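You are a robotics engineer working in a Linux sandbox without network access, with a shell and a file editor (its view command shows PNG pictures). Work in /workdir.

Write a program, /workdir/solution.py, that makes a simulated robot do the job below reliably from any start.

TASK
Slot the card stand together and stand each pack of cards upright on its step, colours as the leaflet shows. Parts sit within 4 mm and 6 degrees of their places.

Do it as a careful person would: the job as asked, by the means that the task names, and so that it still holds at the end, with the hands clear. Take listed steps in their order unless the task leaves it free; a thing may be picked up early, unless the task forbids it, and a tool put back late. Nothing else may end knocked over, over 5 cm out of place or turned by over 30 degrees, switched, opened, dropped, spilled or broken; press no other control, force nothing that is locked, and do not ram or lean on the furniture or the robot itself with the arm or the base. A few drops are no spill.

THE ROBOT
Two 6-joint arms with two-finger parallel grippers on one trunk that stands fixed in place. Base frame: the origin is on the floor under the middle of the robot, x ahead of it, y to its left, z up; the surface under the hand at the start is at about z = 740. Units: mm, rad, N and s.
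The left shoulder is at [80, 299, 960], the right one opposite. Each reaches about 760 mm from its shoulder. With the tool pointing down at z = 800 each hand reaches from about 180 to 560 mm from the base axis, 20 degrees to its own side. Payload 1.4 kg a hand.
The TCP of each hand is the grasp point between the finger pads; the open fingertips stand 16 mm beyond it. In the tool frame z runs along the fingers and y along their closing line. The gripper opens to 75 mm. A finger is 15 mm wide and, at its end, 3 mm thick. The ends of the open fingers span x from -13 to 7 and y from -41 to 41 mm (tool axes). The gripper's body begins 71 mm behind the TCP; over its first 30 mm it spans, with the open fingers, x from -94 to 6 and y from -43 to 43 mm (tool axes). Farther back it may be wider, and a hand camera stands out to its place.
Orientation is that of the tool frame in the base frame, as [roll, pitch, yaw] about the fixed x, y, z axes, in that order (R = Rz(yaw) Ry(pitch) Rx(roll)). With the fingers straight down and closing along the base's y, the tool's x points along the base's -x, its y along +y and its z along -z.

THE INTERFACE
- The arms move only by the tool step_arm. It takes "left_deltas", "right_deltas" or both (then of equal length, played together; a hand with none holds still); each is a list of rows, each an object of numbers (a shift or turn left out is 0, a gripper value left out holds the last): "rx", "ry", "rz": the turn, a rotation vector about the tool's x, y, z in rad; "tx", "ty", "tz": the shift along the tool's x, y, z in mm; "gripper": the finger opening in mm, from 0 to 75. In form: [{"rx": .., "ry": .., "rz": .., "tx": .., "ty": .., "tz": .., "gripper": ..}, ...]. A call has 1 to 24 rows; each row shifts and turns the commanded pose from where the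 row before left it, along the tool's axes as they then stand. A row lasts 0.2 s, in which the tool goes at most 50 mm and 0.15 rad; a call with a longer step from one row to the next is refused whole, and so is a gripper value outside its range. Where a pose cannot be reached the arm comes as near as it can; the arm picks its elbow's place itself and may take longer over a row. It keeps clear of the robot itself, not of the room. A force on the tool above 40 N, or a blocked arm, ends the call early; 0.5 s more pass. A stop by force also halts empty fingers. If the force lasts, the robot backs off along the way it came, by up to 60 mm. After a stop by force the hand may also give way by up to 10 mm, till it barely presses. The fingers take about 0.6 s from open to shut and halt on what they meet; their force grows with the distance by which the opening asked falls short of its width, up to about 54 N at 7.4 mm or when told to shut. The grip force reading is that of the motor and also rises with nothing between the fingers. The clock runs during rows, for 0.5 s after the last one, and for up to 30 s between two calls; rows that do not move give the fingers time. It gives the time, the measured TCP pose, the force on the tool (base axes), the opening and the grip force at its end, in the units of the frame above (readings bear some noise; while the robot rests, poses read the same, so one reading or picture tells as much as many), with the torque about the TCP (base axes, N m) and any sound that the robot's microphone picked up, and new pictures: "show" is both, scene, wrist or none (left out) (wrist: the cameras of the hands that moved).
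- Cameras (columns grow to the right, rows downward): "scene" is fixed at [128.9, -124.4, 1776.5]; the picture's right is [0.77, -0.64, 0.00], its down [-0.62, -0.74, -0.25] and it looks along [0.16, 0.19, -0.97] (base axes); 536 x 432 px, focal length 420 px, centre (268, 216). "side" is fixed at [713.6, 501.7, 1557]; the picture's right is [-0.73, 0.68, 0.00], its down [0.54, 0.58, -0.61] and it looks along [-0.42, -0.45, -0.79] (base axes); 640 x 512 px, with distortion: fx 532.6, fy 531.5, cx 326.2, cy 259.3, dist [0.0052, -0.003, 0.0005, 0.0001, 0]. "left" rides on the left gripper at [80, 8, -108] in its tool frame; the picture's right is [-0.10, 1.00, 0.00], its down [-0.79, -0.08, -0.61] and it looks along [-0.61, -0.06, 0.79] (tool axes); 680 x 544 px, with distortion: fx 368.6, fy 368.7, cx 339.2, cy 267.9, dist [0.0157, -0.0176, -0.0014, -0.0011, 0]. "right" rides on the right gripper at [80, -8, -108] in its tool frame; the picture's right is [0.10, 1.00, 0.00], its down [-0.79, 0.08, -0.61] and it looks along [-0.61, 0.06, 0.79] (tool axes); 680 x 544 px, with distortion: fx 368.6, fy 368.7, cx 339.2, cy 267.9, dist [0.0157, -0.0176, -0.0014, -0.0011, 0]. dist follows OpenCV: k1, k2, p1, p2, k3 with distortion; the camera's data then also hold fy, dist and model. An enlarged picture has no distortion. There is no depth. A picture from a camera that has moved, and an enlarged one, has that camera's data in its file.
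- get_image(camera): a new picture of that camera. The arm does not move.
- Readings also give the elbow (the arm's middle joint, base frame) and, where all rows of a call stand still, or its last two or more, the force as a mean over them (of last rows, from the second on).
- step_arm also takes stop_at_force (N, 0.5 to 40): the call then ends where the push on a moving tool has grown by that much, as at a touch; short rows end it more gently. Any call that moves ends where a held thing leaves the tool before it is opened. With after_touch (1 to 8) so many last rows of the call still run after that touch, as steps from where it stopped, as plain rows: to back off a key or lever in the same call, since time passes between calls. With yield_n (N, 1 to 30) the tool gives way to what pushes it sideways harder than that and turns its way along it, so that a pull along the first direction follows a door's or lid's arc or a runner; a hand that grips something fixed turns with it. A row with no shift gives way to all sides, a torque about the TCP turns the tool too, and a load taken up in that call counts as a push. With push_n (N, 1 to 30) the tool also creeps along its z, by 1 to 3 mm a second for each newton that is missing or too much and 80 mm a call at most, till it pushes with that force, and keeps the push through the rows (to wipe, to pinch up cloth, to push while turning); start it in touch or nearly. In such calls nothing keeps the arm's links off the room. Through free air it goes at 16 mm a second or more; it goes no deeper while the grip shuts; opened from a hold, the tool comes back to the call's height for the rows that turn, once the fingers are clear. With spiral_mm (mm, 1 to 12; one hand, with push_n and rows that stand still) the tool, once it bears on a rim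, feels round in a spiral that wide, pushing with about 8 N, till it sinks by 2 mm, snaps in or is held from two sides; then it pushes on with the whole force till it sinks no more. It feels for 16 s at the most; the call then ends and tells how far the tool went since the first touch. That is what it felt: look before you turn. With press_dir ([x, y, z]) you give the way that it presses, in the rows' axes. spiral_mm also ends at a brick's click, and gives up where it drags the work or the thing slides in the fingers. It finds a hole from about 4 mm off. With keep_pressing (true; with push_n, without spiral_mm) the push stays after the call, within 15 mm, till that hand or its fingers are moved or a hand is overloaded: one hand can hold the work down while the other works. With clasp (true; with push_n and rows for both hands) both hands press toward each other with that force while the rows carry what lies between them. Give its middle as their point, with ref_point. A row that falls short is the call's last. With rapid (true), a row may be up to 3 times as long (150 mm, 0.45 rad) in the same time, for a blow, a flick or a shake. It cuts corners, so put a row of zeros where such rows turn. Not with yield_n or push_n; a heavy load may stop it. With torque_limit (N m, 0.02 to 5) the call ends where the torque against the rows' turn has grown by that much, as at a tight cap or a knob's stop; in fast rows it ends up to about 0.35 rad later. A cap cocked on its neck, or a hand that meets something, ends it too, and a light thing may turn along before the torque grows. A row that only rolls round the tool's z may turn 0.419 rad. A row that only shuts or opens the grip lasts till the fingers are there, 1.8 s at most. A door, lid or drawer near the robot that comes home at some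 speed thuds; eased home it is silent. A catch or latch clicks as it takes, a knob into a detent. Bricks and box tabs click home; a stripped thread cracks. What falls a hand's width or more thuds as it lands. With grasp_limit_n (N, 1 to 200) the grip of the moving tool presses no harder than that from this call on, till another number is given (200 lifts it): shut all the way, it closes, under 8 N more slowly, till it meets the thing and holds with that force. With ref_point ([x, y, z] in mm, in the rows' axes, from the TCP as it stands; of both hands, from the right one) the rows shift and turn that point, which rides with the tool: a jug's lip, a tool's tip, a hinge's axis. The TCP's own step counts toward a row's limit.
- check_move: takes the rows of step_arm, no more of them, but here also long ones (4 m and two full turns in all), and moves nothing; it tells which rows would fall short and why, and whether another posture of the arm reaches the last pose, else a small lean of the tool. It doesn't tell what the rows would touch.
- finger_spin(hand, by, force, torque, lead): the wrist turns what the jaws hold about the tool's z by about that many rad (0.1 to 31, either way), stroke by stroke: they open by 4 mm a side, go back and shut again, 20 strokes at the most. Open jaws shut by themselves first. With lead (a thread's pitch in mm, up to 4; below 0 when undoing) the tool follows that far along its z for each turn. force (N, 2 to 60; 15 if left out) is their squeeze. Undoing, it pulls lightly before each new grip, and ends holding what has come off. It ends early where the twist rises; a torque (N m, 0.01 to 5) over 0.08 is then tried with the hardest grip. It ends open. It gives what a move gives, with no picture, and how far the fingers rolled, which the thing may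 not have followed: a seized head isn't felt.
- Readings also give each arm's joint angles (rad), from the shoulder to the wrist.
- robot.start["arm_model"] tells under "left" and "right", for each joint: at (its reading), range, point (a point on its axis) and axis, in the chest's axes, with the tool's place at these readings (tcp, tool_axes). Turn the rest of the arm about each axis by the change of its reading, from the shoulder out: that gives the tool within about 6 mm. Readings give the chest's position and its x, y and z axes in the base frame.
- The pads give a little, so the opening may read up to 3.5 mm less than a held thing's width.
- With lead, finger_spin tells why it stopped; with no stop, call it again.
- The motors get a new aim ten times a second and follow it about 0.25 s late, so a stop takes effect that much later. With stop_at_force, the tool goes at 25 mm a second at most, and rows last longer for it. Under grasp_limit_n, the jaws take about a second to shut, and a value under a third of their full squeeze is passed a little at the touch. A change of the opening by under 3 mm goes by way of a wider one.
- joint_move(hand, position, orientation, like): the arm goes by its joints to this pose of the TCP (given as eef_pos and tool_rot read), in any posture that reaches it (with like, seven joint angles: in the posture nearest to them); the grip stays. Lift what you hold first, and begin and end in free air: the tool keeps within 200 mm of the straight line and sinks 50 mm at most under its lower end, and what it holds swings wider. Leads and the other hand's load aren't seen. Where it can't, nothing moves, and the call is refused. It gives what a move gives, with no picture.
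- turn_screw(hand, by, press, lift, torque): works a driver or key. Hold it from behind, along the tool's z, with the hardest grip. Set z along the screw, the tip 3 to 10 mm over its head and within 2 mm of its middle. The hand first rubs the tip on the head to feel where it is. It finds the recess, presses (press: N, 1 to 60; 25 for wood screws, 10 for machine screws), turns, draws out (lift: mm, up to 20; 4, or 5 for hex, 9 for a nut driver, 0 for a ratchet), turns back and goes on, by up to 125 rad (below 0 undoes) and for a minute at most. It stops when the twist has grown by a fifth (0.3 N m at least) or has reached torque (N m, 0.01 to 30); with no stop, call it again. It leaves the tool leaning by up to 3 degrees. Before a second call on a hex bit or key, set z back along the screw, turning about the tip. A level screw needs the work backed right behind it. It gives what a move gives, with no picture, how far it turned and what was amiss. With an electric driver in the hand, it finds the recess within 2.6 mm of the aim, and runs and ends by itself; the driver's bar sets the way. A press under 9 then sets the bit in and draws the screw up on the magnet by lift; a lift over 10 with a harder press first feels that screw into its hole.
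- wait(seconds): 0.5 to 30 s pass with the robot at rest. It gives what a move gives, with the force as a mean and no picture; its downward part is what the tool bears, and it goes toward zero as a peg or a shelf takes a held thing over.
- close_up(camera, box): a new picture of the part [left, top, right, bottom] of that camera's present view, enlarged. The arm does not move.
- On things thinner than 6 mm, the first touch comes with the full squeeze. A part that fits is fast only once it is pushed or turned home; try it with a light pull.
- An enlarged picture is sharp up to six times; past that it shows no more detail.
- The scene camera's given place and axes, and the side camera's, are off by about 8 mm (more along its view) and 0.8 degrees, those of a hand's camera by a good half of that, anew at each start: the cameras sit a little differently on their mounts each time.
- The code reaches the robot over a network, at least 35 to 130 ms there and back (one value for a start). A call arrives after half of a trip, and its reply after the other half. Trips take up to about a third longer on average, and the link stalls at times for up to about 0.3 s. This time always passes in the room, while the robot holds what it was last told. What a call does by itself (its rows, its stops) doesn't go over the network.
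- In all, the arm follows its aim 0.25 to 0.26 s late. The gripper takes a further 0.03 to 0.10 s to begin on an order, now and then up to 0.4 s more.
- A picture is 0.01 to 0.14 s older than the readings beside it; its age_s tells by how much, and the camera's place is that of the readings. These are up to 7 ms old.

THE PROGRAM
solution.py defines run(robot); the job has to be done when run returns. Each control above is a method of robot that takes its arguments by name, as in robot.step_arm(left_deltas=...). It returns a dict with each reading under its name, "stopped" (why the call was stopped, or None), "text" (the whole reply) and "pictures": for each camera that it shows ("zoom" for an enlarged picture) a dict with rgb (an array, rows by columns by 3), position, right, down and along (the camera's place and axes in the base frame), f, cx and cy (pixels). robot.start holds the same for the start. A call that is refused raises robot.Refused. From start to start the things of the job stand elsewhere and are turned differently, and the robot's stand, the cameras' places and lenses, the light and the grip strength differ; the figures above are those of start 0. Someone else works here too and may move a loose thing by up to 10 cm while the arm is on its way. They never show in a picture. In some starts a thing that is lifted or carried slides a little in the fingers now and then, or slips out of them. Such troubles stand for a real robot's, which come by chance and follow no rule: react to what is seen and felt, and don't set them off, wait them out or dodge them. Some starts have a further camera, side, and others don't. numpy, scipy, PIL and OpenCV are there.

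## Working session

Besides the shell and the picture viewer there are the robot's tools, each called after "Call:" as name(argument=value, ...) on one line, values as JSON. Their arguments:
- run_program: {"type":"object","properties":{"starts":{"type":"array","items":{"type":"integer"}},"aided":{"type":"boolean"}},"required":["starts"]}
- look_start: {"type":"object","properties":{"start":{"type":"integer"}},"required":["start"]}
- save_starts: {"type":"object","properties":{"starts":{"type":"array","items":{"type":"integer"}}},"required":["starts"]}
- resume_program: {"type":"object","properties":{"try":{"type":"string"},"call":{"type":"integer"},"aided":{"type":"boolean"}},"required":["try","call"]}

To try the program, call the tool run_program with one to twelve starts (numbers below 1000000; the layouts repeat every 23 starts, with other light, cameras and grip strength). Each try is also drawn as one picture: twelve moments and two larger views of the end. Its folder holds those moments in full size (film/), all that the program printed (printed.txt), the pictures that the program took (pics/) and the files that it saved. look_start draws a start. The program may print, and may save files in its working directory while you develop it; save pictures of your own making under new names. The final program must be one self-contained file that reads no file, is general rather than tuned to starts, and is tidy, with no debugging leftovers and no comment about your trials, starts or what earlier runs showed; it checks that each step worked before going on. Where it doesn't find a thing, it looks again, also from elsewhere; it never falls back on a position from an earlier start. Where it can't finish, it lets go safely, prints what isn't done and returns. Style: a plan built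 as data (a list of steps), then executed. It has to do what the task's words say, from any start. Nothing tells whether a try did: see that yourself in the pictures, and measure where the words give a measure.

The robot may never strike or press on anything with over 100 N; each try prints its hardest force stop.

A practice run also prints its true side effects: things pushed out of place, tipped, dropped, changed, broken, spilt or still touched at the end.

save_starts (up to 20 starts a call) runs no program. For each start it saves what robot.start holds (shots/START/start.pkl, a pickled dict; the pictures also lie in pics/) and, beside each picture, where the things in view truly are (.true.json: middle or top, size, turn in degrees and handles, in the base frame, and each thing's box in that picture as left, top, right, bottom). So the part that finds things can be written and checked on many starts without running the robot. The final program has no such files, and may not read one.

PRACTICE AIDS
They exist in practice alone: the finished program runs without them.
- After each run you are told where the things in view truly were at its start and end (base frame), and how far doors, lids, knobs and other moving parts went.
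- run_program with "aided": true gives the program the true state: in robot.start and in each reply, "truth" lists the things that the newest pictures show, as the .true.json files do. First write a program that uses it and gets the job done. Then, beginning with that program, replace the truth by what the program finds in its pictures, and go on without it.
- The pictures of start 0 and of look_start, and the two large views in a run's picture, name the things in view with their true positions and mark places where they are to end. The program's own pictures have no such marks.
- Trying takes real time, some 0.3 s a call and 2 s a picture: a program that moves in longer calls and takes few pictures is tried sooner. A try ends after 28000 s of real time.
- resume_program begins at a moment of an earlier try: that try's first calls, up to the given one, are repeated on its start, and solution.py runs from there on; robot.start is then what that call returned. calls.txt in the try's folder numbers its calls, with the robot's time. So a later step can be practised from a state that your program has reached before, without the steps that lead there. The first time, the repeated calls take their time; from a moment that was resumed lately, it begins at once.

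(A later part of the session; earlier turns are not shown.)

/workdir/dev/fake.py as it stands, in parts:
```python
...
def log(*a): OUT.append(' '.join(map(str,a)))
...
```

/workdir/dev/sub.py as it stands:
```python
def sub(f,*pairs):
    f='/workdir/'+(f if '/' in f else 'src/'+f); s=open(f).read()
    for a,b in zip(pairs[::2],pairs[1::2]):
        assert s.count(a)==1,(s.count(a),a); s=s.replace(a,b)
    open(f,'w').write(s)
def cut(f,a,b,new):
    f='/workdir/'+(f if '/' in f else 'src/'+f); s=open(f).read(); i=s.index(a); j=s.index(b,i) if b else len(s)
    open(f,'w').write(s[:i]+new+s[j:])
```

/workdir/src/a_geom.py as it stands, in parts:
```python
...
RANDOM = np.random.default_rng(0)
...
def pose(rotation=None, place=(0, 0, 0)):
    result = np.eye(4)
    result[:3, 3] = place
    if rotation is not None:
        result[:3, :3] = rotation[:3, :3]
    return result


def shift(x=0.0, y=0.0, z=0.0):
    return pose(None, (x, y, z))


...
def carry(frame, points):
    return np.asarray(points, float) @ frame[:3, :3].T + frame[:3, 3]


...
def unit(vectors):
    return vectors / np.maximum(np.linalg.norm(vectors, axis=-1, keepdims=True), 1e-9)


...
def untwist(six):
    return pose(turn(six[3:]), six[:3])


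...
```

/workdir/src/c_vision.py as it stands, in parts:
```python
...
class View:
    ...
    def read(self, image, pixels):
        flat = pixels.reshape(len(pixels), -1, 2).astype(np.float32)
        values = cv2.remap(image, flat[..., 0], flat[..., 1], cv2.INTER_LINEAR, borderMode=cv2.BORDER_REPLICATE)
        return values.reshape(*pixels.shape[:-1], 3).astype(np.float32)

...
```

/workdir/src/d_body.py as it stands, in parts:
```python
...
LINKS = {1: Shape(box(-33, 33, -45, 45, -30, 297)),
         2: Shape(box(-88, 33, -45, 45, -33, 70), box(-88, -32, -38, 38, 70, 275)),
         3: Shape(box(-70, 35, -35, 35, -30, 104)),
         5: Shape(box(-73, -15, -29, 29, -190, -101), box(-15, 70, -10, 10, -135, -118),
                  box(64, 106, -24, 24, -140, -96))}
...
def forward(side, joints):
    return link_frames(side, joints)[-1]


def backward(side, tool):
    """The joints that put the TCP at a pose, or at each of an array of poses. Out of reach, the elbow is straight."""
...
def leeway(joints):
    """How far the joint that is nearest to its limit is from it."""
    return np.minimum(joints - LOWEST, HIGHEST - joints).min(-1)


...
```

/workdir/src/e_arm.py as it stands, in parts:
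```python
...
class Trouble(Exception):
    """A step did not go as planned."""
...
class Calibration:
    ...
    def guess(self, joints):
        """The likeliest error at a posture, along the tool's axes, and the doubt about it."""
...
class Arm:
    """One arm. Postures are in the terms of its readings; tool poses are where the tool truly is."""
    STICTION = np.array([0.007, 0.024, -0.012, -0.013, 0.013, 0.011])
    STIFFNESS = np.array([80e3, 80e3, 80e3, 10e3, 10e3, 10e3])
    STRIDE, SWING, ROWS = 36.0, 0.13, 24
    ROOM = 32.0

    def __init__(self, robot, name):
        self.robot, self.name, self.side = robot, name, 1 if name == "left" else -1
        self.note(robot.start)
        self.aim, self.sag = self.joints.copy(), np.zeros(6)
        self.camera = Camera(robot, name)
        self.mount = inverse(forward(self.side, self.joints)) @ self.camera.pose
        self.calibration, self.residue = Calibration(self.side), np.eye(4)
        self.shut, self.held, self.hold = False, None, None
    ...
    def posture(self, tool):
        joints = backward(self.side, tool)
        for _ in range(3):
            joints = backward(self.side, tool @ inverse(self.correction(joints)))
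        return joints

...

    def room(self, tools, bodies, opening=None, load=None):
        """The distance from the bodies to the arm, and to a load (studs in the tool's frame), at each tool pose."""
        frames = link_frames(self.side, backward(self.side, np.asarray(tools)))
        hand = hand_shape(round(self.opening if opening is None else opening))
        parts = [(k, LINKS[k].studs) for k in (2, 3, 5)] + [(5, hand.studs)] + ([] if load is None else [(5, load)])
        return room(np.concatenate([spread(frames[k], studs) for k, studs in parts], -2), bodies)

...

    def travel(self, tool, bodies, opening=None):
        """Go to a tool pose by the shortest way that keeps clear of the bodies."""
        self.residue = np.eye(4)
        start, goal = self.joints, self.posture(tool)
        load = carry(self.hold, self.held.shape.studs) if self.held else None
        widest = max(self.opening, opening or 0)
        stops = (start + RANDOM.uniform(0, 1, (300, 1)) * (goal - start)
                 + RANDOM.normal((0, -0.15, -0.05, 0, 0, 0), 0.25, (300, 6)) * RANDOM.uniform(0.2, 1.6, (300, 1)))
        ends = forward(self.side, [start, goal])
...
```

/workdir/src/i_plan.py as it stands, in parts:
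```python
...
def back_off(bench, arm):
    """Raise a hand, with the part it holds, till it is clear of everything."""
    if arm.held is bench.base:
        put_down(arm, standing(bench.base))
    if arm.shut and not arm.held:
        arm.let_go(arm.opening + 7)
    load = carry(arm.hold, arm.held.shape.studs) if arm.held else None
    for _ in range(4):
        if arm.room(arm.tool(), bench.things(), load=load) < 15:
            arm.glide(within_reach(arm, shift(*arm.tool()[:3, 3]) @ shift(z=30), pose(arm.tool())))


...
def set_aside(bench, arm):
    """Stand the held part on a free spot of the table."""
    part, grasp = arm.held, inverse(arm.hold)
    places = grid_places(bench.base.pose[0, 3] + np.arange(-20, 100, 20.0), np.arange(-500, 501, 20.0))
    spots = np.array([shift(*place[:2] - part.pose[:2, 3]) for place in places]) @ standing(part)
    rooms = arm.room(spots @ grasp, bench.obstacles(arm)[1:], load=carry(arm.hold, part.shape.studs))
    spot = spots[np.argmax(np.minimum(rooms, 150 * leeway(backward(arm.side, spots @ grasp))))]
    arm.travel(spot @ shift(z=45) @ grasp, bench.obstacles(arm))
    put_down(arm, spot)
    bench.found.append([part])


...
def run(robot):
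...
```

```bash
cd /workdir && python3 - <<'E'
exec(open('dev/sub.py').read())
sub('e_arm.py','    ROOM = 32.0\n','')
cut('e_arm.py','    def travel(',None,'''    def waypoints(self, goal):
        """The present posture, the goal, and postures that a way between them might pass through."""
        strays = RANDOM.normal((0, -0.15, -0.05, 0, 0, 0), 0.25, (300, 6)) * RANDOM.uniform(0.2, 1.6, (300, 1))
        ends = forward(self.side, [self.joints, goal])
        backed = [shift(z=up) @ ends @ shift(z=-back) for up, back in product((0, 20, 40, 70), (0, 45)) if up or back]
        stops = np.r_[backward(self.side, np.concatenate(backed)),
                      self.joints + RANDOM.uniform(0, 1, (300, 1)) * (goal - self.joints) + strays]
        return np.r_[[self.joints, goal], stops[leeway(stops) > 0.08][:120]]

    def route(self, goal, bodies, opening, margin):
        """The corners of the shortest way to a posture that keeps a margin from the bodies, or None."""
        def rooms(postures, errors):
            tools = forward(self.side, postures) @ np.array([untwist(error) for error in errors])
            return self.room(tools, bodies, opening)

        def clear(a, b):
            count = int(np.linalg.norm(stops[a] - stops[b]) / 0.06) + 3
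            postures = np.linspace(stops[a], stops[b], count)
            near_ends = (free[:2] - 4 + 60 * np.linalg.norm(postures[:, None] - stops[:2], axis=2)).min(1)
            return np.all(rooms(postures, np.linspace(offs[a], offs[b], count)) >= np.minimum(near_ends, margin))

        stops, passed = self.waypoints(goal), set()
        offs = np.array([self.calibration.guess(stop)[0] for stop in stops])
        free = rooms(stops, offs)
        usable = (free > margin) | (np.arange(len(stops)) < 2)
        lengths = (np.linalg.norm(stops[:, None] - stops, axis=2) + 0.1) * np.outer(usable, usable)
        for _ in range(500):
            before, way = dijkstra(lengths, indices=1, return_predecessors=True)[1], [0]
            if before[0] < 0:
                break
            while way[-1] != 1:
                way.append(before[way[-1]])
            for leg in set(zip(way, way[1:])) - passed:
                if not clear(*leg):
                    lengths[leg] = lengths[leg[::-1]] = 0
                    break
                passed.add(leg)
            else:
                log('   travel', self.name, 'via', len(way) - 2, 'checks', _, 'ends', free[:2], 'goal', goal, margin)  #D
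                return stops[way]
        return None

    def travel(self, tool, bodies, opening=None):
        """Go to a tool pose by a way that keeps as clear of the bodies as it can."""
        self.residue = np.eye(4)
        goal = self.posture(tool)
        for margin in (32, 24, 16):
            corners = self.route(goal, bodies, max(self.opening, opening or 0), margin)
            if corners is not None:
                ease = goal + unit(corners[-2] - goal) * min(0.04, np.linalg.norm(corners[-2] - goal))
                return self.run([*corners[1:-1], ease, goal], opening)
        raise Trouble(f"there is no free way for the {self.name} arm")
''')
sub('e_arm.py','''    def room(self, tools, bodies, opening=None, load=None):
        """The distance from the bodies to the arm, and to a load (studs in the tool's frame), at each tool pose."""
''','''    def room(self, tools, bodies, opening=None):
        """The distance from the bodies to the arm and what it holds, at each tool pose."""
''','''        parts = [(k, LINKS[k].studs) for k in (2, 3, 5)] + [(5, hand.studs)] + ([] if load is None else [(5, load)])
''','''        load = [(5, carry(self.hold, self.held.shape.studs))] if self.held else []
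        parts = [(k, LINKS[k].studs) for k in (2, 3, 5)] + [(5, hand.studs)] + load
''')
sub('i_plan.py','''    load = carry(arm.hold, arm.held.shape.studs) if arm.held else None
''','',', load=load)',')',', load=carry(arm.hold, part.shape.studs))',')')
E
time bash dev/all.sh | cut -c1-30,90-; python3 dev/build.py
```

```text
0 11s rows 3745 basemoves 2 0//40 min slack/reach/free [0.31, 0.09, 3.7] cost 3.0 maxchecks 94
1 14s rows 3778 basemoves 2 0//45 min slack/reach/free [0.33, 0.06, 1.8] cost 6.5 maxchecks 107
2 13s rows 3749 basemoves 2 0//40 min slack/reach/free [0.34, 0.06, 3.8] cost 4.2 maxchecks 97
3 14s rows 3554 basemoves 1 0//45 min slack/reach/free [0.28, 0.07, 2.2] cost 6.1 maxchecks 62
4 14s rows 3542 basemoves 1 0//45 min slack/reach/free [0.3, 0.06, 3.0] cost 5.2 maxchecks 122
5 24s rows 3576 basemoves 1 0//45 min slack/reach/free [0.15, 0.04, 2.7] cost 5.0 maxchecks 136
6 15s rows 3548 basemoves 1 0//40 min slack/reach/free [0.33, 0.06, 3.7] cost 3.2 maxchecks 103
7 15s rows 3560 basemoves 1 0//40 min slack/reach/free [0.32, 0.08, 3.7] cost 4.6 maxchecks 155
8 14s rows 3566 basemoves 1 0//45 min slack/reach/free [0.33, 0.07, 3.7] cost 5.5 maxchecks 84
9 15s rows 3553 basemoves 1 0//45 min slack/reach/free [0.31, 0.07, 3.7] cost 5.6 maxchecks 100
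10 16s rows 3768 basemoves 2 00/40 min slack/reach/free [0.19, 0.06, 2.0] cost 7.4 maxchecks 144
11 12s rows 3514 basemoves 1 00/40 min slack/reach/free [0.36, 0.11, 3.8] cost 3.0 maxchecks 94
12 13s rows 3565 basemoves 1 00/40 min slack/reach/free [0.35, 0.06, 3.8] cost 4.3 maxchecks 93
13 15s rows 3564 basemoves 1 00/30 min slack/reach/free [0.06, 0.06, 3.8] cost 7.8 maxchecks 117
14 13s rows 3557 basemoves 1 00/40 min slack/reach/free [0.36, 0.07, 3.8] cost 3.0 maxchecks 168
15 14s rows 3581 basemoves 1 00/45 min slack/reach/free [0.34, 0.06, 3.8] cost 5.5 maxchecks 127
16 13s rows 3758 basemoves 2 00/40 min slack/reach/free [0.35, 0.06, 3.8] cost 3.7 maxchecks 85
17 16s rows 3581 basemoves 1 00/45 min slack/reach/free [0.34, 0.06, 3.0] cost 6.4 maxchecks 138
18 15s rows 3795 basemoves 2 00/40 min slack/reach/free [0.35, 0.07, 3.7] cost 3.8 maxchecks 183
19 16s rows 3582 basemoves 1 00/40 min slack/reach/free [0.26, 0.06, 3.0] cost 6.4 maxchecks 87
20 14s rows 3777 basemoves 2 00/40 min slack/reach/free [0.33, 0.07, 3.8] cost 3.0 maxchecks 105
21 13s rows 3780 basemoves 2 00/40 min slack/reach/free [0.31, 0.08, 3.7] cost 3.0 maxchecks 99
22 13s rows 3535 basemoves 1 00/40 min slack/reach/free [0.34, 0.07, 3.7] cost 4.1 maxchecks 78
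1702 lines
real	3m3.613s
user	5m43.675s
sys	0m0.373s
```

Call:
run_program(starts=[46,48,50,51,54,56,59,66])

```text
start 46: the program ran to its end; ended at 1179 s after 521 calls; force stops 0; side effects: none; picture: runs/017_start46/film.png
truly, at the start (base frame, mm): card stand base middle [436.0, 74.0, 749.0], turned 85.0 degrees; stepped cheek middle [401.0, 445.0, 838.0], turned -90.0 degrees; stepped cheek middle [399.0, -267.0, 838.0], turned -91.0 degrees; teal name slat middle [302.0, 327.0, 790.0], turned -90.0 degrees; plain slat middle [342.0, 327.0, 790.0], turned -90.0 degrees; plain slat middle [382.0, 327.0, 790.0], turned -90.0 degrees; plain slat middle [422.0, 328.0, 790.0], turned -90.0 degrees; plain slat middle [462.0, 328.0, 790.0], turned -90.0 degrees; plain slat middle [502.0, 328.0, 790.0], turned -90.0 degrees; yellow notecard pack middle [400.0, -151.0, 793.0], turned -91.0 degrees; pink notecard pack middle [498.0, -152.0, 793.0], turned -91.0 degrees; green notecard pack middle [302.0, -150.0, 793.0], turned -91.0 degrees; purple notecard pack middle [351.0, -151.0, 793.0], turned -91.0 degrees; blue notecard pack middle [449.0, -152.0, 793.0], turned -91.0 degrees; slat tray middle [402.0, 357.0, 756.0], turned -90.0 degrees; card pack tray middle [400.0, -187.0, 756.0], turned -91.0 degrees
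truly, at the end (base frame, mm): card stand base middle [368.0, 50.0, 749.0], turned -90.0 degrees; stepped cheek middle [368.0, 95.0, 837.0], turned -90.0 degrees; stepped cheek middle [368.0, 5.0, 837.0], turned -90.0 degrees; teal name slat middle [316.0, 50.0, 802.0], turned -90.0 degrees; plain slat middle [336.0, 50.0, 828.0], turned -90.0 degrees; plain slat middle [357.0, 50.0, 854.0], turned -90.0 degrees; plain slat middle [379.0, 50.0, 880.0], turned -90.0 degrees; plain slat middle [399.0, 50.0, 906.0], turned -90.0 degrees; plain slat middle [421.0, 50.0, 932.0], turned -90.0 degrees; yellow notecard pack middle [325.0, 49.0, 859.0], turned -90.0 degrees; pink notecard pack middle [345.0, 48.0, 885.0], turned -90.0 degrees; green notecard pack middle [366.0, 49.0, 911.0], turned -90.0 degrees; purple notecard pack middle [388.0, 48.0, 937.0], turned -90.0 degrees; blue notecard pack middle [408.0, 50.0, 963.0], turned -90.0 degrees; slat tray middle [401.0, 357.0, 756.0], turned -89.0 degrees; card pack tray middle [400.0, -187.0, 756.0], turned -91.0 degrees
While trying to see that all is in place: the pack on step 5 is out of its place
While trying to see that all is in place: the pack on step 5 is out of its place
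While trying to see that all is in place: the pack on step 5 is out of its place
While trying to see that all is in place: the pack on step 5 is out of its place
While trying to see that all is in place: the pack on step 5 is out of its place
While trying to see that all is in place: the pack on step 5 is out of its place
Stopped because the pack on step 5 is out of its place. Not done: see that all is in place; draw the hands back.

start 48: the program ran to its end; ended at 1186 s after 526 calls; force stops 0; side effects: none; picture: runs/017_start48/film.png
truly, at the start (base frame, mm): card stand base middle [409.0, 52.0, 749.0], turned 82.0 degrees; stepped cheek middle [444.0, 401.0, 838.0], turned -90.0 degrees; stepped cheek middle [486.0, -288.0, 838.0], turned -78.0 degrees; teal name slat middle [344.0, 283.0, 790.0], turned -90.0 degrees; plain slat middle [384.0, 283.0, 790.0], turned -90.0 degrees; plain slat middle [424.0, 283.0, 790.0], turned -90.0 degrees; plain slat middle [464.0, 283.0, 790.0], turned -90.0 degrees; plain slat middle [504.0, 283.0, 790.0], turned -90.0 degrees; plain slat middle [544.0, 283.0, 790.0], turned -90.0 degrees; yellow notecard pack middle [462.0, -174.0, 793.0], turned -78.0 degrees; pink notecard pack middle [558.0, -154.0, 793.0], turned -78.0 degrees; green notecard pack middle [366.0, -194.0, 793.0], turned -78.0 degrees; purple notecard pack middle [414.0, -184.0, 793.0], turned -78.0 degrees; blue notecard pack middle [510.0, -164.0, 793.0], turned -78.0 degrees; slat tray middle [444.0, 313.0, 756.0], turned -90.0 degrees; card pack tray middle [470.0, -209.0, 756.0], turned -78.0 degrees
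truly, at the end (base frame, mm): card stand base middle [372.0, 26.0, 749.0], turned -89.0 degrees; stepped cheek middle [371.0, 71.0, 837.0], turned -89.0 degrees; stepped cheek middle [373.0, -20.0, 837.0], turned -89.0 degrees; teal name slat middle [320.0, 25.0, 802.0], turned -89.0 degrees; plain slat middle [340.0, 25.0, 828.0], turned -89.0 degrees; plain slat middle [361.0, 25.0, 854.0], turned -89.0 degrees; plain slat middle [383.0, 26.0, 880.0], turned -89.0 degrees; plain slat middle [403.0, 26.0, 906.0], turned -89.0 degrees; plain slat middle [425.0, 26.0, 932.0], turned -89.0 degrees; yellow notecard pack middle [330.0, 25.0, 859.0], turned -89.0 degrees; pink notecard pack middle [349.0, 24.0, 885.0], turned -89.0 degrees; green notecard pack middle [370.0, 26.0, 911.0], turned -89.0 degrees; purple notecard pack middle [392.0, 26.0, 937.0], turned -89.0 degrees; blue notecard pack middle [411.0, 25.0, 963.0], turned -89.0 degrees; slat tray middle [442.0, 313.0, 756.0], turned -90.0 degrees; card pack tray middle [469.0, -210.0, 756.0], turned -78.0 degrees
While trying to see that all is in place: the pack on step 5 is out of its place
While trying to see that all is in place: the pack on step 5 is out of its place
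While trying to see that all is in place: the pack on step 5 is out of its place
While trying to see that all is in place: the pack on step 5 is out of its place
While trying to see that all is in place: the pack on step 5 is out of its place
While trying to see that all is in place: the pack on step 5 is out of its place
Stopped because the pack on step 5 is out of its place. Not done: see that all is in place; draw the hands back.

start 50: the program ran to its end; ended at 1141 s after 507 calls; force stops 0; side effects: none; picture: runs/017_start50/film.png
truly, at the start (base frame, mm): card stand base middle [435.0, -9.0, 749.0], turned 161.0 degrees; stepped cheek middle [485.0, 343.0, 838.0], turned -83.0 degrees; stepped cheek middle [505.0, -355.0, 838.0], turned -95.0 degrees; teal name slat middle [400.0, 214.0, 790.0], turned -83.0 degrees; plain slat middle [439.0, 219.0, 790.0], turned -83.0 degrees; plain slat middle [479.0, 224.0, 790.0], turned -83.0 degrees; plain slat middle [519.0, 228.0, 790.0], turned -83.0 degrees; plain slat middle [559.0, 233.0, 790.0], turned -83.0 degrees; plain slat middle [598.0, 238.0, 790.0], turned -83.0 degrees; yellow notecard pack middle [514.0, -239.0, 793.0], turned -95.0 degrees; pink notecard pack middle [612.0, -247.0, 793.0], turned -95.0 degrees; green notecard pack middle [417.0, -231.0, 793.0], turned -95.0 degrees; purple notecard pack middle [465.0, -235.0, 793.0], turned -95.0 degrees; blue notecard pack middle [563.0, -243.0, 793.0], turned -95.0 degrees; card pack tray middle [511.0, -275.0, 756.0], turned -95.0 degrees; slat tray middle [495.0, 256.0, 756.0], turned -83.0 degrees
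truly, at the end (base frame, mm): card stand base middle [407.0, -16.0, 749.0], turned -89.0 degrees; stepped cheek middle [406.0, 29.0, 837.0], turned -89.0 degrees; stepped cheek middle [408.0, -61.0, 837.0], turned -89.0 degrees; teal name slat middle [355.0, -17.0, 802.0], turned -89.0 degrees; plain slat middle [375.0, -17.0, 828.0], turned -89.0 degrees; plain slat middle [395.0, -17.0, 854.0], turned -89.0 degrees; plain slat middle [417.0, -16.0, 880.0], turned -89.0 degrees; plain slat middle [438.0, -15.0, 906.0], turned -89.0 degrees; plain slat middle [459.0, -15.0, 932.0], turned -88.0 degrees; yellow notecard pack middle [364.0, -18.0, 859.0], turned -89.0 degrees; pink notecard pack middle [384.0, -19.0, 885.0], turned -89.0 degrees; green notecard pack middle [400.0, -16.0, 911.0], turned -89.0 degrees; purple notecard pack middle [426.0, -17.0, 937.0], turned -89.0 degrees; blue notecard pack middle [448.0, -16.0, 963.0], turned -88.0 degrees; card pack tray middle [511.0, -275.0, 756.0], turned -95.0 degrees; slat tray middle [495.0, 256.0, 756.0], turned -83.0 degrees
While trying to stand its pack on step 5: the pack tray is not where it should be
While trying to see that all is in place: the pack on step 3 is out of its place
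While trying to see that all is in place: the pack on step 3 is out of its place
While trying to see that all is in place: the pack on step 3 is out of its place
While trying to see that all is in place: the pack on step 3 is out of its place
While trying to see that all is in place: the pack on step 3 is out of its place
While trying to see that all is in place: the pack on step 3 is out of its place
Stopped because the pack on step 3 is out of its place. Not done: see that all is in place; draw the hands back.

start 51: the program ran to its end; ended at 1145 s after 512 calls; force stops 0; side effects: none; picture: runs/017_start51/film.png
truly, at the start (base frame, mm): card stand base middle [509.0, 69.0, 749.0], turned -161.0 degrees; stepped cheek middle [475.0, 459.0, 838.0], turned -113.0 degrees; stepped cheek middle [457.0, -259.0, 838.0], turned -93.0 degrees; teal name slat middle [338.0, 388.0, 790.0], turned -113.0 degrees; plain slat middle [375.0, 373.0, 790.0], turned -113.0 degrees; plain slat middle [412.0, 357.0, 790.0], turned -113.0 degrees; plain slat middle [448.0, 342.0, 790.0], turned -113.0 degrees; plain slat middle [485.0, 327.0, 790.0], turned -113.0 degrees; plain slat middle [522.0, 311.0, 790.0], turned -113.0 degrees; yellow notecard pack middle [463.0, -143.0, 793.0], turned -93.0 degrees; pink notecard pack middle [561.0, -148.0, 793.0], turned -93.0 degrees; green notecard pack middle [365.0, -138.0, 793.0], turned -93.0 degrees; purple notecard pack middle [414.0, -141.0, 793.0], turned -93.0 degrees; blue notecard pack middle [512.0, -146.0, 793.0], turned -93.0 degrees; slat tray middle [442.0, 377.0, 756.0], turned -113.0 degrees; card pack tray middle [461.0, -179.0, 756.0], turned -93.0 degrees
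truly, at the end (base frame, mm): card stand base middle [364.0, 63.0, 749.0], turned -90.0 degrees; stepped cheek middle [364.0, 108.0, 837.0], turned -90.0 degrees; stepped cheek middle [364.0, 18.0, 837.0], turned -90.0 degrees; teal name slat middle [311.0, 62.0, 802.0], turned -90.0 degrees; plain slat middle [332.0, 62.0, 828.0], turned -89.0 degrees; plain slat middle [353.0, 63.0, 854.0], turned -90.0 degrees; plain slat middle [373.0, 63.0, 880.0], turned -90.0 degrees; plain slat middle [396.0, 63.0, 906.0], turned -90.0 degrees; plain slat middle [417.0, 63.0, 932.0], turned -90.0 degrees; yellow notecard pack middle [320.0, 62.0, 859.0], turned -90.0 degrees; pink notecard pack middle [341.0, 62.0, 885.0], turned -89.0 degrees; green notecard pack middle [361.0, 60.0, 911.0], turned -90.0 degrees; purple notecard pack middle [376.0, 60.0, 937.0], turned -90.0 degrees; blue notecard pack middle [415.0, 63.0, 982.0], turned -90.0 degrees; slat tray middle [441.0, 378.0, 756.0], turned -113.0 degrees
While trying to set out the base: the base is not where it should be
While trying to stand its pack on step 5: the pack slipped out of the fingers
While trying to stand its pack on step 5: the base is not where it should be
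While trying to stand its pack on step 5: the base is not where it should be
While trying to stand its pack on step 5: the base is not where it should be
While trying to stand its pack on step 5: the base is not where it should be
While trying to stand its pack on step 5: the base is not where it should be
Stopped because the base is not where it should be. Not done: stand its pack on step 5; see that all is in place; draw the hands back.

start 54: the program ran to its end; ended at 1113 s after 483 calls; force stops 0; side effects: none; picture: runs/017_start54/film.png
truly, at the start (base frame, mm): card stand base middle [544.0, -13.0, 749.0], turned -18.0 degrees; stepped cheek middle [503.0, 356.0, 838.0], turned -95.0 degrees; stepped cheek middle [500.0, -345.0, 838.0], turned -90.0 degrees; teal name slat middle [394.0, 247.0, 790.0], turned -95.0 degrees; plain slat middle [434.0, 244.0, 790.0], turned -95.0 degrees; plain slat middle [474.0, 240.0, 790.0], turned -95.0 degrees; plain slat middle [514.0, 237.0, 790.0], turned -95.0 degrees; plain slat middle [553.0, 234.0, 790.0], turned -95.0 degrees; plain slat middle [593.0, 231.0, 790.0], turned -95.0 degrees; yellow notecard pack middle [500.0, -229.0, 793.0], turned -90.0 degrees; pink notecard pack middle [598.0, -229.0, 793.0], turned -90.0 degrees; green notecard pack middle [402.0, -229.0, 793.0], turned -90.0 degrees; purple notecard pack middle [451.0, -229.0, 793.0], turned -90.0 degrees; blue notecard pack middle [549.0, -229.0, 793.0], turned -90.0 degrees; slat tray middle [496.0, 269.0, 756.0], turned -95.0 degrees; card pack tray middle [500.0, -265.0, 756.0], turned -90.0 degrees
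truly, at the end (base frame, mm): card stand base middle [403.0, -14.0, 749.0], turned -90.0 degrees; stepped cheek middle [403.0, 32.0, 837.0], turned -90.0 degrees; stepped cheek middle [403.0, -59.0, 837.0], turned -90.0 degrees; teal name slat middle [350.0, -14.0, 802.0], turned -89.0 degrees; plain slat middle [371.0, -14.0, 828.0], turned -89.0 degrees; plain slat middle [393.0, -14.0, 854.0], turned -89.0 degrees; plain slat middle [414.0, -13.0, 880.0], turned -89.0 degrees; plain slat middle [435.0, -13.0, 906.0], turned -89.0 degrees; plain slat middle [456.0, -13.0, 932.0], turned -90.0 degrees; yellow notecard pack middle [359.0, -15.0, 859.0], turned -89.0 degrees; pink notecard pack middle [380.0, -16.0, 885.0], turned -89.0 degrees; green notecard pack middle [402.0, -13.0, 911.0], turned -89.0 degrees; purple notecard pack middle [423.0, -14.0, 937.0], turned -89.0 degrees; blue notecard pack middle [445.0, -13.0, 963.0], turned -89.0 degrees; slat tray middle [496.0, 269.0, 756.0], turned -95.0 degrees; card pack tray middle [500.0, -265.0, 756.0], turned -90.0 degrees
The stand is slotted together and every pack stands on its step.

start 56: the program ran to its end; ended at 1261 s after 520 calls; force stops 0; side effects: none; picture: runs/017_start56/film.png
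truly, at the start (base frame, mm): card stand base middle [395.0, -131.0, 749.0], turned 92.0 degrees; stepped cheek middle [486.0, 248.0, 838.0], turned -85.0 degrees; stepped cheek middle [508.0, -455.0, 838.0], turned -92.0 degrees; teal name slat middle [397.0, 122.0, 790.0], turned -85.0 degrees; plain slat middle [437.0, 125.0, 790.0], turned -85.0 degrees; plain slat middle [477.0, 129.0, 790.0], turned -85.0 degrees; plain slat middle [517.0, 132.0, 790.0], turned -85.0 degrees; plain slat middle [556.0, 136.0, 790.0], turned -85.0 degrees; plain slat middle [596.0, 139.0, 790.0], turned -85.0 degrees; yellow notecard pack middle [511.0, -339.0, 793.0], turned -92.0 degrees; pink notecard pack middle [609.0, -342.0, 793.0], turned -92.0 degrees; green notecard pack middle [413.0, -336.0, 793.0], turned -92.0 degrees; purple notecard pack middle [462.0, -338.0, 793.0], turned -92.0 degrees; blue notecard pack middle [560.0, -340.0, 793.0], turned -92.0 degrees; slat tray middle [494.0, 160.0, 756.0], turned -85.0 degrees; card pack tray middle [510.0, -375.0, 756.0], turned -92.0 degrees
truly, at the end (base frame, mm): card stand base middle [410.0, -86.0, 749.0], turned -90.0 degrees; stepped cheek middle [410.0, -41.0, 837.0], turned -90.0 degrees; stepped cheek middle [411.0, -131.0, 837.0], turned -90.0 degrees; teal name slat middle [358.0, -87.0, 802.0], turned -89.0 degrees; plain slat middle [379.0, -87.0, 828.0], turned -89.0 degrees; plain slat middle [399.0, -86.0, 854.0], turned -89.0 degrees; plain slat middle [421.0, -86.0, 880.0], turned -89.0 degrees; plain slat middle [442.0, -86.0, 906.0], turned -89.0 degrees; plain slat middle [463.0, -86.0, 932.0], turned -89.0 degrees; yellow notecard pack middle [367.0, -88.0, 859.0], turned -89.0 degrees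; pink notecard pack middle [388.0, -86.0, 885.0], turned -89.0 degrees; green notecard pack middle [408.0, -86.0, 911.0], turned -89.0 degrees; purple notecard pack middle [431.0, -85.0, 937.0], turned -89.0 degrees; blue notecard pack middle [451.0, -85.0, 963.0], turned -89.0 degrees; card pack tray middle [508.0, -374.0, 756.0], turned -91.0 degrees
While trying to stand its pack on step 2: the pack tray is not where it should be
The stand is slotted together and every pack stands on its step.

start 59: the program ran to its end; ended at 1336 s after 553 calls; force stops 0; side effects: none; picture: runs/017_start59/film.png
truly, at the start (base frame, mm): card stand base middle [439.0, -100.0, 749.0], turned -64.0 degrees; stepped cheek middle [500.0, 254.0, 838.0], turned -90.0 degrees; stepped cheek middle [508.0, -469.0, 838.0], turned -85.0 degrees; teal name slat middle [399.0, 136.0, 790.0], turned -90.0 degrees; plain slat middle [439.0, 136.0, 790.0], turned -90.0 degrees; plain slat middle [479.0, 136.0, 790.0], turned -90.0 degrees; plain slat middle [519.0, 135.0, 790.0], turned -90.0 degrees; plain slat middle [559.0, 135.0, 790.0], turned -90.0 degrees; plain slat middle [599.0, 135.0, 790.0], turned -90.0 degrees; yellow notecard pack middle [499.0, -353.0, 793.0], turned -85.0 degrees; pink notecard pack middle [596.0, -345.0, 793.0], turned -85.0 degrees; green notecard pack middle [401.0, -361.0, 793.0], turned -85.0 degrees; purple notecard pack middle [450.0, -357.0, 793.0], turned -85.0 degrees; blue notecard pack middle [547.0, -349.0, 793.0], turned -85.0 degrees; card pack tray middle [501.0, -389.0, 756.0], turned -85.0 degrees; slat tray middle [500.0, 166.0, 756.0], turned -90.0 degrees
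truly, at the end (base frame, mm): card stand base middle [407.0, -73.0, 749.0], turned -89.0 degrees; stepped cheek middle [406.0, -28.0, 837.0], turned -89.0 degrees; stepped cheek middle [408.0, -118.0, 837.0], turned -89.0 degrees; teal name slat middle [354.0, -74.0, 802.0], turned -89.0 degrees; plain slat middle [375.0, -73.0, 828.0], turned -88.0 degrees; plain slat middle [396.0, -73.0, 854.0], turned -88.0 degrees; plain slat middle [417.0, -73.0, 880.0], turned -88.0 degrees; plain slat middle [437.0, -72.0, 906.0], turned -88.0 degrees; plain slat middle [459.0, -72.0, 932.0], turned -88.0 degrees; yellow notecard pack middle [363.0, -73.0, 859.0], turned -89.0 degrees; pink notecard pack middle [383.0, -74.0, 885.0], turned -88.0 degrees; green notecard pack middle [404.0, -74.0, 911.0], turned -88.0 degrees; purple notecard pack middle [425.0, -72.0, 937.0], turned -88.0 degrees; blue notecard pack middle [446.0, -73.0, 963.0], turned -88.0 degrees; card pack tray middle [501.0, -389.0, 756.0], turned -85.0 degrees
The stand is slotted together and every pack stands on its step.

start 66: the program ran to its end; ended at 1208 s after 519 calls; force stops 0; side effects: none; picture: runs/017_start66/film.png
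truly, at the start (base frame, mm): card stand base middle [435.0, -3.0, 749.0], turned 117.0 degrees; stepped cheek middle [450.0, 343.0, 838.0], turned -90.0 degrees; stepped cheek middle [448.0, -346.0, 838.0], turned -89.0 degrees; teal name slat middle [350.0, 225.0, 790.0], turned -90.0 degrees; plain slat middle [390.0, 225.0, 790.0], turned -90.0 degrees; plain slat middle [430.0, 225.0, 790.0], turned -90.0 degrees; plain slat middle [470.0, 225.0, 790.0], turned -90.0 degrees; plain slat middle [510.0, 225.0, 790.0], turned -90.0 degrees; plain slat middle [550.0, 225.0, 790.0], turned -90.0 degrees; yellow notecard pack middle [445.0, -230.0, 793.0], turned -89.0 degrees; pink notecard pack middle [543.0, -227.0, 793.0], turned -89.0 degrees; green notecard pack middle [347.0, -232.0, 793.0], turned -89.0 degrees; purple notecard pack middle [396.0, -231.0, 793.0], turned -89.0 degrees; blue notecard pack middle [494.0, -228.0, 793.0], turned -89.0 degrees; card pack tray middle [446.0, -266.0, 756.0], turned -89.0 degrees; slat tray middle [450.0, 255.0, 756.0], turned -90.0 degrees
truly, at the end (base frame, mm): card stand base middle [363.0, -17.0, 749.0], turned -89.0 degrees; stepped cheek middle [362.0, 28.0, 837.0], turned -89.0 degrees; stepped cheek middle [365.0, -62.0, 837.0], turned -89.0 degrees; teal name slat middle [311.0, -18.0, 802.0], turned -88.0 degrees; plain slat middle [332.0, -17.0, 828.0], turned -88.0 degrees; plain slat middle [352.0, -17.0, 854.0], turned -88.0 degrees; plain slat middle [374.0, -16.0, 880.0], turned -88.0 degrees; plain slat middle [395.0, -16.0, 906.0], turned -88.0 degrees; plain slat middle [416.0, -16.0, 932.0], turned -88.0 degrees; yellow notecard pack middle [320.0, -19.0, 859.0], turned -88.0 degrees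; pink notecard pack middle [341.0, -18.0, 885.0], turned -88.0 degrees; green notecard pack middle [361.0, -17.0, 911.0], turned -88.0 degrees; purple notecard pack middle [383.0, -16.0, 937.0], turned -88.0 degrees; blue notecard pack middle [404.0, -16.0, 963.0], turned -88.0 degrees; card pack tray middle [446.0, -266.0, 756.0], turned -89.0 degrees; slat tray middle [451.0, 255.0, 756.0], turned -90.0 degrees
The stand is slotted together and every pack stands on its step.
```

```bash
cd /workdir && python3 dev/rep.py 017 | grep -v "all is in place" | cut -c1-170; for s in 46 48 50 54 56 59 66; do echo $s; grep -a "inspect" runs/017_start$s/log.txt | head -5 | cut -d']' -f2- | cut -c1-42 | tr '\n' ' '; echo; done; grep -ah colours runs/017*/log.txt
```

```text
start46 steps 39 0 111 75 75 74 69 80 69 78 90 82 66 70 77 102 22 | match min 0.77 p10 0.81 
     stand its pack on step 5 [475 1087s 884s]    hold moved [-3.74 -4.76 -9.28 -1.03  1.02 -1.1 ] base [357.93  54.53] 0.68
start48 steps 40 0 107 75 85 69 99 84 73 78 77 68 86 65 78 81 21 | match min 0.65 p10 0.81 
start50 steps 38 0 59 73 113 73 66 68 73 71 78 76 81 81 65 101 25 | match min 0.57 p10 0.73 
     stand its pack on step 2 [358 795s 691s]    located right moved [ 1.6  11.64  6.89 -1.5   0.04  0.24] prior [6.02 5.84 6.06 1.27 1.1  1.01] [0.75 0.58]
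     stand its pack on step 2 [373 832s 712s]    hold moved [ 5.71 -1.88  7.42  0.31 -0.35 -0.47] base [392.47 -16.68] 0.45
     stand its pack on step 5 [450 1020s 865s] TROUBLE the pack tray is not where it should be
start51 steps 39 0 75 64 74 73 75 71 89 67 67 83 86 70 85 127 | match min 0.02 p10 0.57 
      set out the base [37 44s 45s] TROUBLE the base is not where it should be
     stand its pack on step 5 [464 1050s 891s]    hold moved [  0.58   2.96 -32.     0.09  -0.08  -0.59] base [357.02  71.71] 0.08
     stand its pack on step 5 [474 1088s 917s]    TEXT ['stopped in row 18 (right hand): the held thing left the tool; the commanded pose is now the measured one']
     stand its pack on step 5 [474 1088s 917s] TROUBLE the pack slipped out of the fingers
     stand its pack on step 5 [478 1091s 920s] TROUBLE the base is not where it should be
     stand its pack on step 5 [487 1108s 936s] TROUBLE the base is not where it should be
     stand its pack on step 5 [495 1119s 948s] TROUBLE the base is not where it should be
     stand its pack on step 5 [503 1130s 960s] TROUBLE the base is not where it should be
     stand its pack on step 5 [511 1141s 972s] TROUBLE the base is not where it should be
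     stand its pack on step 5 [512 1145s 973s] NOT DONE the base is not where it should be
start54 steps 41 0 71 64 70 72 68 79 84 72 82 86 83 75 75 79 7 0 | match min 0.69 p10 0.78 
start56 steps 41 0 113 70 85 86 76 85 123 89 73 68 101 83 78 77 7 0 | match min 0.50 p10 0.80 
     stand its pack on step 2 [386 917s 753s] TROUBLE the pack tray is not where it should be
start59 steps 39 0 78 91 96 100 74 112 100 131 82 71 90 76 108 75 7 0 | match min 0.66 p10 0.77 
     stand its pack on step 4 [489 1175s 961s]    hold moved [ 1.54 -1.45 -9.33  1.14  0.7  -0.95] base [417.24 -75.47] 0.64
start66 steps 37 0 181 72 57 67 88 72 77 65 109 82 82 71 69 68 6 0 | match min 0.67 p10 0.80 
      set out the base [73 167s 105s]    located left moved [ 7.42 -1.07  5.29  0.6   1.5  -0.03] prior [4.17 4.38 3.4  0.75 0.75 0.83] [0.95]
46
   inspect [-1.63 -1.22  0.  ] 0.911242603    inspect [-2.36 -1.59  0.  ] 0.945578231    inspect [-2.45 -0.38  0.  ] 0.950704225    inspect [-2.78 -1.69 -0.  ] 0.951219512    inspect [-3.99  0.93 -0.  ] 0.955223880 
48
   inspect [-0.43 -0.07  0.  ] 0.988095238    inspect [-2.61 -1.2   0.  ] 0.992647058    inspect [-2.87  0.34  0.  ] 1.0    inspect [-2.66  0.28 -0.  ] 0.971014492    inspect [-4.32 -0.97 -0.  ] 0.952380952 
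50
   inspect [-1.46 -0.53  0.  ] 0.899408284    inspect [-2.77 -1.77  0.  ] 0.984962406    inspect [-10.35   0.5   -0.  ] 0.595890    inspect [-1.62 -0.61  0.  ] 0.916167664    inspect [-3.03 -2.07  0.  ] 0.967741935 
54
   inspect [-0.63 -1.46  0.  ] 0.964071856    inspect [-0.3  -2.22  0.  ] 0.938356164    inspect [-0.05  0.38  0.  ] 0.979020979    inspect [-0.71 -0.74 -0.  ] 0.983739837    inspect [-1.01  1.06 -0.  ] 0.918518518 
56
   inspect [-1.78 -1.32  0.  ] 0.970414201    inspect [-1.78  0.67  0.  ] 0.938775510    inspect [-2.89  0.37 -0.  ] 0.964788732    inspect [-1.67  0.4  -0.  ] 0.920863309    inspect [-2.89  0.43 -0.  ] 0.984962406 
59
   inspect [-1.01 -0.2   0.  ] 0.900584795    inspect [-1.45 -1.23  0.  ] 0.935714285    inspect [-1.91 -1.62  0.  ] 0.958041958    inspect [-2.3   0.99  0.  ] 0.971428571    inspect [-3.98  0.03 -0.  ] 0.8984375 
66
   inspect [-1.61 -0.76  0.  ] 1.0    inspect [-1.5  -0.93  0.  ] 0.993150684    inspect [-3.25  0.07 -0.  ] 1.0    inspect [-2.73 -0.03 -0.  ] 1.0    inspect [-2.33 -0.51 -0.  ] 1.0 
[35 39s 39s]   colours [1.   0.99 1.   1.   1.  ] [0.31 0.39 0.38 0.56 0.53] [-15.37  19.21  19.35  19.53  19.34  19.85]
[35 40s 44s]   colours [1.   0.99 1.   0.99 1.  ] [0.3  0.43 0.34 0.57 0.5 ] [-12.18  19.43  19.72  19.3   18.4   20.74]
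[35 38s 41s]   colours [1.   1.   0.99 1.   1.  ] [0.2  0.37 0.34 0.54 0.55] [-15.18  16.76  22.    22.91  21.78  21.67]
[35 39s 40s]   colours [1.   0.99 1.   1.   1.  ] [0.25 0.34 0.33 0.59 0.55] [ 2.21 15.72 17.87 17.92 17.41 17.25]
[35 41s 40s]   colours [1.   0.99 1.   1.   1.  ] [0.28 0.36 0.35 0.57 0.56] [-10.78  13.96  15.    15.28  14.55  15.86]
[35 41s 40s]   colours [1.   0.99 1.   1.   1.  ] [0.27 0.39 0.33 0.58 0.52] [-9.8  19.43 21.56 21.24 20.26 20.84]
[35 39s 42s]   colours [1.   0.98 1.   1.   1.  ] [0.26 0.36 0.33 0.59 0.55] [-13.26  16.57  15.56  16.55  15.98  17.88]
[35 37s 39s]   colours [1.   0.99 1.   1.   1.  ] [0.27 0.37 0.34 0.55 0.54] [-4.25 17.59 18.9  19.08 18.8  19.12]
```

```bash
cd /workdir && grep -a "pack on step 3" -A62 runs/017_start50/log.txt | grep -av "travel\|viewpoint\|located\|settle" | cut -c1-130; echo; grep -a "pack on step 4" -A72 runs/017_start51/log.txt | grep -av "travel\|viewpoint\|located\|settle" | cut -c1-130
```

```text
[387 869s 745s] STEP stand its pack on step 3
[387 869s 745s]   grasp ((0, (0, 0, 77)), 1.5707963267948966, 25) slack 0.35 reach 0.11 cost 1.9 free 3.8
[389 873s 748s]    shot 120 [0.78] [584 473  72  56]
[392 880s 752s]    shot 121 [0.79] [626 495  83  68]
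[395 889s 755s]   gripped 11.5 q [ 0.1   0.41  1.95  0.65 -0.46 -1.37]
[400 898s 762s]    shot 122 [0.87] [482 418]
[402 902s 766s]    shot 123 [0.83] [696 581 234 230]
[402 902s 766s]    hold moved [ 6.29 -0.36  0.24  0.48 -0.41 -0.79] base [392.34 -15.89] 0.44
[402 902s 766s]   watch [ 3.41  0.52 96.26  1.26 -0.88 -0.37] F [-1.6 -1.  -1.1]
[406 915s 777s]    shot 124 [0.77] [747 577 260 252]
[406 915s 777s]    hold moved [-1.91  0.94 -0.92 -0.12  0.26  0.08] base [391.76 -15.68] 0.41
[406 915s 777s]   watch [-3.54  2.07 73.06  0.01  0.13  0.09] F [-1.   0.5 -1.8]
[410 926s 788s]    shot 125 [0.76] [907 692 171 162]
[410 926s 788s]    hold moved [-2.09  0.32 -0.86  0.13  0.45  0.44] base [391.54 -15.47] 0.33
[410 926s 788s]   watch [ 1.78  2.27 13.17  0.07  0.52  0.24] F [ 1.1 -0.1 -0.7]
[412 932s 795s]    shot 126 [0.76] [990 755 168 159]
[412 932s 795s]    hold moved [-0.7   0.17  0.64 -0.15 -0.09 -0.01] base [391.55 -15.6 ] 0.3
[412 932s 795s]   watch [-0.27  2.31 -0.1   0.08 -0.03 -0.17] F [0.1 0.1 0.5]
[412 932s 795s]   rests [-0.43  2.44  0.07  0.08 -0.03 -0.17]
[416 942s 805s]    shot 127 [0.76] [985 750 163 155]
[416 942s 805s]    hold moved [-0.55  0.72 -0.01 -0.01  0.    0.1 ] base [391.43 -15.62] 0.3
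[416 942s 805s]   watch [-0.39  0.73 -0.12  0.08 -0.    0.12] F [1.3 1.1 2.3]
[416 942s 805s]   rests [-0.57  0.88  0.06  0.08 -0.    0.12]
[420 950s 810s]    shot 128 [0.77] [1061  820  221  214]
[420 950s 810s]   watch [-1.38  1.29  0.23  0.2   0.22  0.08] F [-4.4 -2.3 -2.4]
[420 950s 810s]   rests [-1.31  1.24  0.16  0.2   0.22  0.08]
[420 950s 810s] STEP stand its pack on step 4
[420 950s 810s]   grasp ((0, (0, 0, 77)), 1.5707963267948966, 35) slack 0.38 reach 0.10 cost 2.6 free 4.2
[422 954s 813s]    shot 129 [0.84] [495 415  68  58]
[425 961s 817s]    shot 130 [0.84] [561 469  78  74]
[428 971s 820s]   gripped 11.4 q [-0.    0.57  1.73  0.73 -0.64 -1.47]
[433 979s 827s]    shot 131 [0.86] [452 387]
[435 984s 831s]    shot 132 [0.85] [688 585 227 227]
[435 984s 831s]    hold moved [ 5.18 -0.02  0.36 -0.17 -0.72 -1.04] base [391.92 -16.61] 0.52
[435 984s 831s]   watch [  4.65  -3.15 100.9   -0.01  -2.58  -1.33] F [ 0.7  0.2 -0.3]
[438 991s 836s]    shot 133 [0.84] [715 601 256 250]
[438 991s 836s]    hold moved [-1.55  2.29 -1.37 -0.16  0.31  0.27] base [391.47 -16.53] 0.55
[438 991s 836s]   watch [-4.05 -0.2  70.93 -0.4   0.53 -0.08] F [ 2.5  1.9 -0.2]
[442 1002s 847s]    shot 134 [0.8] [893 715 155 145]
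[442 1002s 847s]    hold moved [-1.92 -0.37 -1.24  0.19  0.47  0.1 ] base [391.23 -16.54] 0.52
[442 1002s 847s]   watch [ 1.03 -1.38 10.09 -0.26  0.6   0.16] F [ 2.2  1.7 -0.5]
--
[491 1123s 958s] TROUBLE the pack on step 3 is out of its place
[493 1126s 961s]    shot 150 [0.9] [736 664]
[494 1126s 963s]    shot 151 [0.68 0.68 0.68 0.68] [167 153  93  90 145  98 129 122 135 129]
[494 1126s 963s]   inspect [-1.62 -0.61  0.  ] 0.9161676646706587
[494 1126s 963s]   inspect [-3.03 -2.07  0.  ] 0.967741935483871
[494 1126s 963s]   inspect [-13.64   1.46  -0.  ] 0.6758620689655173
[494 1126s 963s] TROUBLE the pack on step 3 is out of its place
[496 1128s 965s]    shot 152 [0.92] [685 633]
[497 1128s 967s]    shot 153 [0.67 0.67 0.67 0.67] [167 153  93  89 144  96 129 126 135 129]
[497 1128s 967s]   inspect [-1.66 -0.57  0.  ] 0.9161676646706587
[497 1128s 967s]   inspect [-3.1  -2.05  0.  ] 0.956989247311828
[497 1128s 967s]   inspect [-13.77   1.57  -0.  ] 0.6713286713286714
[497 1128s 967s] TROUBLE the pack on step 3 is out of its place
[499 1131s 968s]    shot 154 [0.92] [682 630]
[500 1131s 970s]    shot 155 [0.68 0.68 0.68 0.68] [168 155  93  88 146 100 129 120 135 129]
[500 1131s 970s]   inspect [-1.64 -0.59  0.  ] 0.9161676646706587
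[500 1131s 970s]   inspect [-3.1  -1.96  0.  ] 0.956989247311828
[500 1131s 970s]   inspect [-13.77   1.69  -0.  ] 0.684931506849315
[500 1131s 970s] TROUBLE the pack on step 3 is out of its place
[502 1133s 972s]    shot 156 [0.92] [679 623]
[503 1133s 974s]    shot 157 [0.68 0.68 0.69 0.69] [169 153  93  89 146 101 129 123 135 129]
[503 1133s 974s]   inspect [-1.68 -0.55  0.  ] 0.9053254437869822
[503 1133s 974s]   inspect [-3.15 -1.94  0.  ] 0.956989247311828
[503 1133s 974s]   inspect [-13.77   1.69  -0.  ] 0.6917808219178082
[503 1133s 974s] TROUBLE the pack on step 3 is out of its place
[505 1136s 975s]    shot 158 [0.92] [680 623]
[506 1136s 977s]    shot 159 [0.67 0.67 0.67 0.67] [169 155  93  91 149 100 130 124 136 130]
[506 1136s 977s]   inspect [-1.7  -0.49  0.  ] 0.9171597633136095
[506 1136s 977s]   inspect [-3.18 -1.91  0.  ] 0.978494623655914
[506 1136s 977s]   inspect [-13.83   1.62  -0.  ] 0.6711409395973155
[506 1136s 977s] TROUBLE the pack on step 3 is out of its place
[507 1141s 979s] NOT DONE the pack on step 3 is out of its place

[414 933s 798s] STEP stand its pack on step 4
[414 933s 798s]   grasp ((0, (0, 0, 77)), 1.5707963267948966, 35) slack 0.43 reach 0.09 cost 3.0 free 4.2
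[416 936s 801s]    shot 127 [0.77] [518 453  69  53]
[419 943s 804s]    shot 128 [0.89] [662 592 127 116]
[422 953s 808s]   gripped 11.3 q [ 0.27  0.47  1.91  0.56 -0.58 -1.14]
[427 961s 815s]    shot 129 [0.91] [464 424]
[429 965s 819s]    shot 130 [0.9] [708 640 236 233]
[429 965s 819s]    hold moved [ 1.48  0.09 -2.9  -0.86 -0.14 -0.52] base [357.2   72.25] -0.11
[429 965s 819s]   watch [-3.94 -1.36 91.95 -0.82 -0.3  -0.07] F [-3.3 -2.3 -3.8]
[433 978s 828s]    shot 131 [0.89] [728 645 262 256]
[433 978s 828s]    hold moved [-2.26  1.04 -0.59 -0.02  0.12  0.15] base [356.87  72.16] -0.24
[433 978s 828s]   watch [-5.2   2.12 71.53  0.03  0.1   0.45] F [-0.8  0.9 -1.5]
[435 983s 832s]    shot 132 [0.89] [755 672 259 246]
[435 983s 832s]    hold moved [ 0.17 -0.26  0.25  0.05  0.    0.06] base [356.67  72.11] -0.27
[435 983s 832s]   watch [-3.74  0.86 73.99  0.18 -0.18  0.34] F [-1.1  0.2 -1.3]
[439 995s 843s]    shot 133 [0.8] [873 701 176 169]
[439 995s 843s]    hold moved [-1.41 -0.05 -0.38 -0.05  0.14  0.04] base [356.5   72.17] -0.28
[439 995s 843s]   watch [ 3.07 -1.83 13.7  -0.3   0.29 -0.16] F [ 0.3  1.1 -1.3]
[441 1000s 850s]    shot 134 [0.76] [971 740 156 149]
[441 1000s 850s]    hold moved [ 0.59 -0.31  0.01  0.16 -0.2  -0.11] base [355.82  72.65] 0.13
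[441 1000s 850s]   watch [ 0.64 -3.64 -1.48 -0.13  0.12 -0.81] F [3.  1.3 4.6]
[441 1000s 850s]   rests [-0.93 -2.33  0.1  -0.13  0.12 -0.81]
[445 1011s 862s]    shot 135 [0.76] [964 734 156 149]
[445 1011s 862s]    hold moved [ 0.61 -0.64 -1.51  0.17  0.43  0.19] base [355.72  72.5 ] -0.0
[445 1011s 862s]   watch [ 1.56 -2.53 -1.51  0.02  0.27 -0.  ] F [1.8 2.1 1.5]
[445 1011s 862s]   rests [ 0.05 -1.28  0.02  0.02  0.27 -0.  ]
[449 1018s 868s]    shot 136 [0.79] [1006  792  203  201]
[449 1018s 868s]   watch [ 1.83 -2.64 -1.62 -0.08 -0.16 -0.1 ] F [2.5 2.2 2.1]
[449 1018s 868s]   rests [ 0.17 -1.27  0.07 -0.08 -0.16 -0.1 ]
[449 1018s 868s] STEP stand its pack on step 5
[449 1018s 868s]   grasp ((0, (0, 0, 77)), 1.5707963267948966, 45) slack 0.54 reach 0.15 cost 3.4 free 5.1
[451 1022s 871s]    shot 137 [0.78] [358 278  62  61]
[454 1029s 875s]    shot 138 [0.79] [499 394  88  73]
[457 1038s 879s]   gripped 11.5 q [ 0.14  0.79  1.42  0.76 -0.76 -1.27]
[462 1047s 887s]    shot 139 [0.93] [418 389]
[464 1050s 891s]    shot 140 [0.9] [626 562 263 261]
[464 1050s 891s]    hold moved [  0.58   2.96 -32.     0.09  -0.08  -0.59] base [357.02  71.71] 0.08
[464 1050s 891s]   watch [-7.38  0.74 65.    0.22  0.01 -0.45] F [0.8 0.4 0.1]
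[469 1067s 903s]    shot 141 [0.89] [716 638 296 286]
[469 1067s 903s]    hold moved [-2.23  0.92 -0.56 -0.04  1.13  0.06] base [356.34  71.71] 0.06
[469 1067s 903s]   watch [-5.61  1.34 73.36  0.05 -0.32  0.19] F [-0.3  0.5 -1.4]
[473 1084s 913s]    shot 142 [0.9] [739 663 294 287]
[473 1084s 913s]    hold moved [ 0.41  0.06 -0.51  0.66  0.13  0.03] base [355.97  71.68] 0.04
[473 1084s 913s]   watch [-2.99  1.78 73.49  0.91 -1.12  0.24] F [2.7 1.3 0.8]
[474 1088s 917s]    TEXT ['stopped in row 18 (right hand): the held thing left the tool; the commanded pose is now the measured on
```

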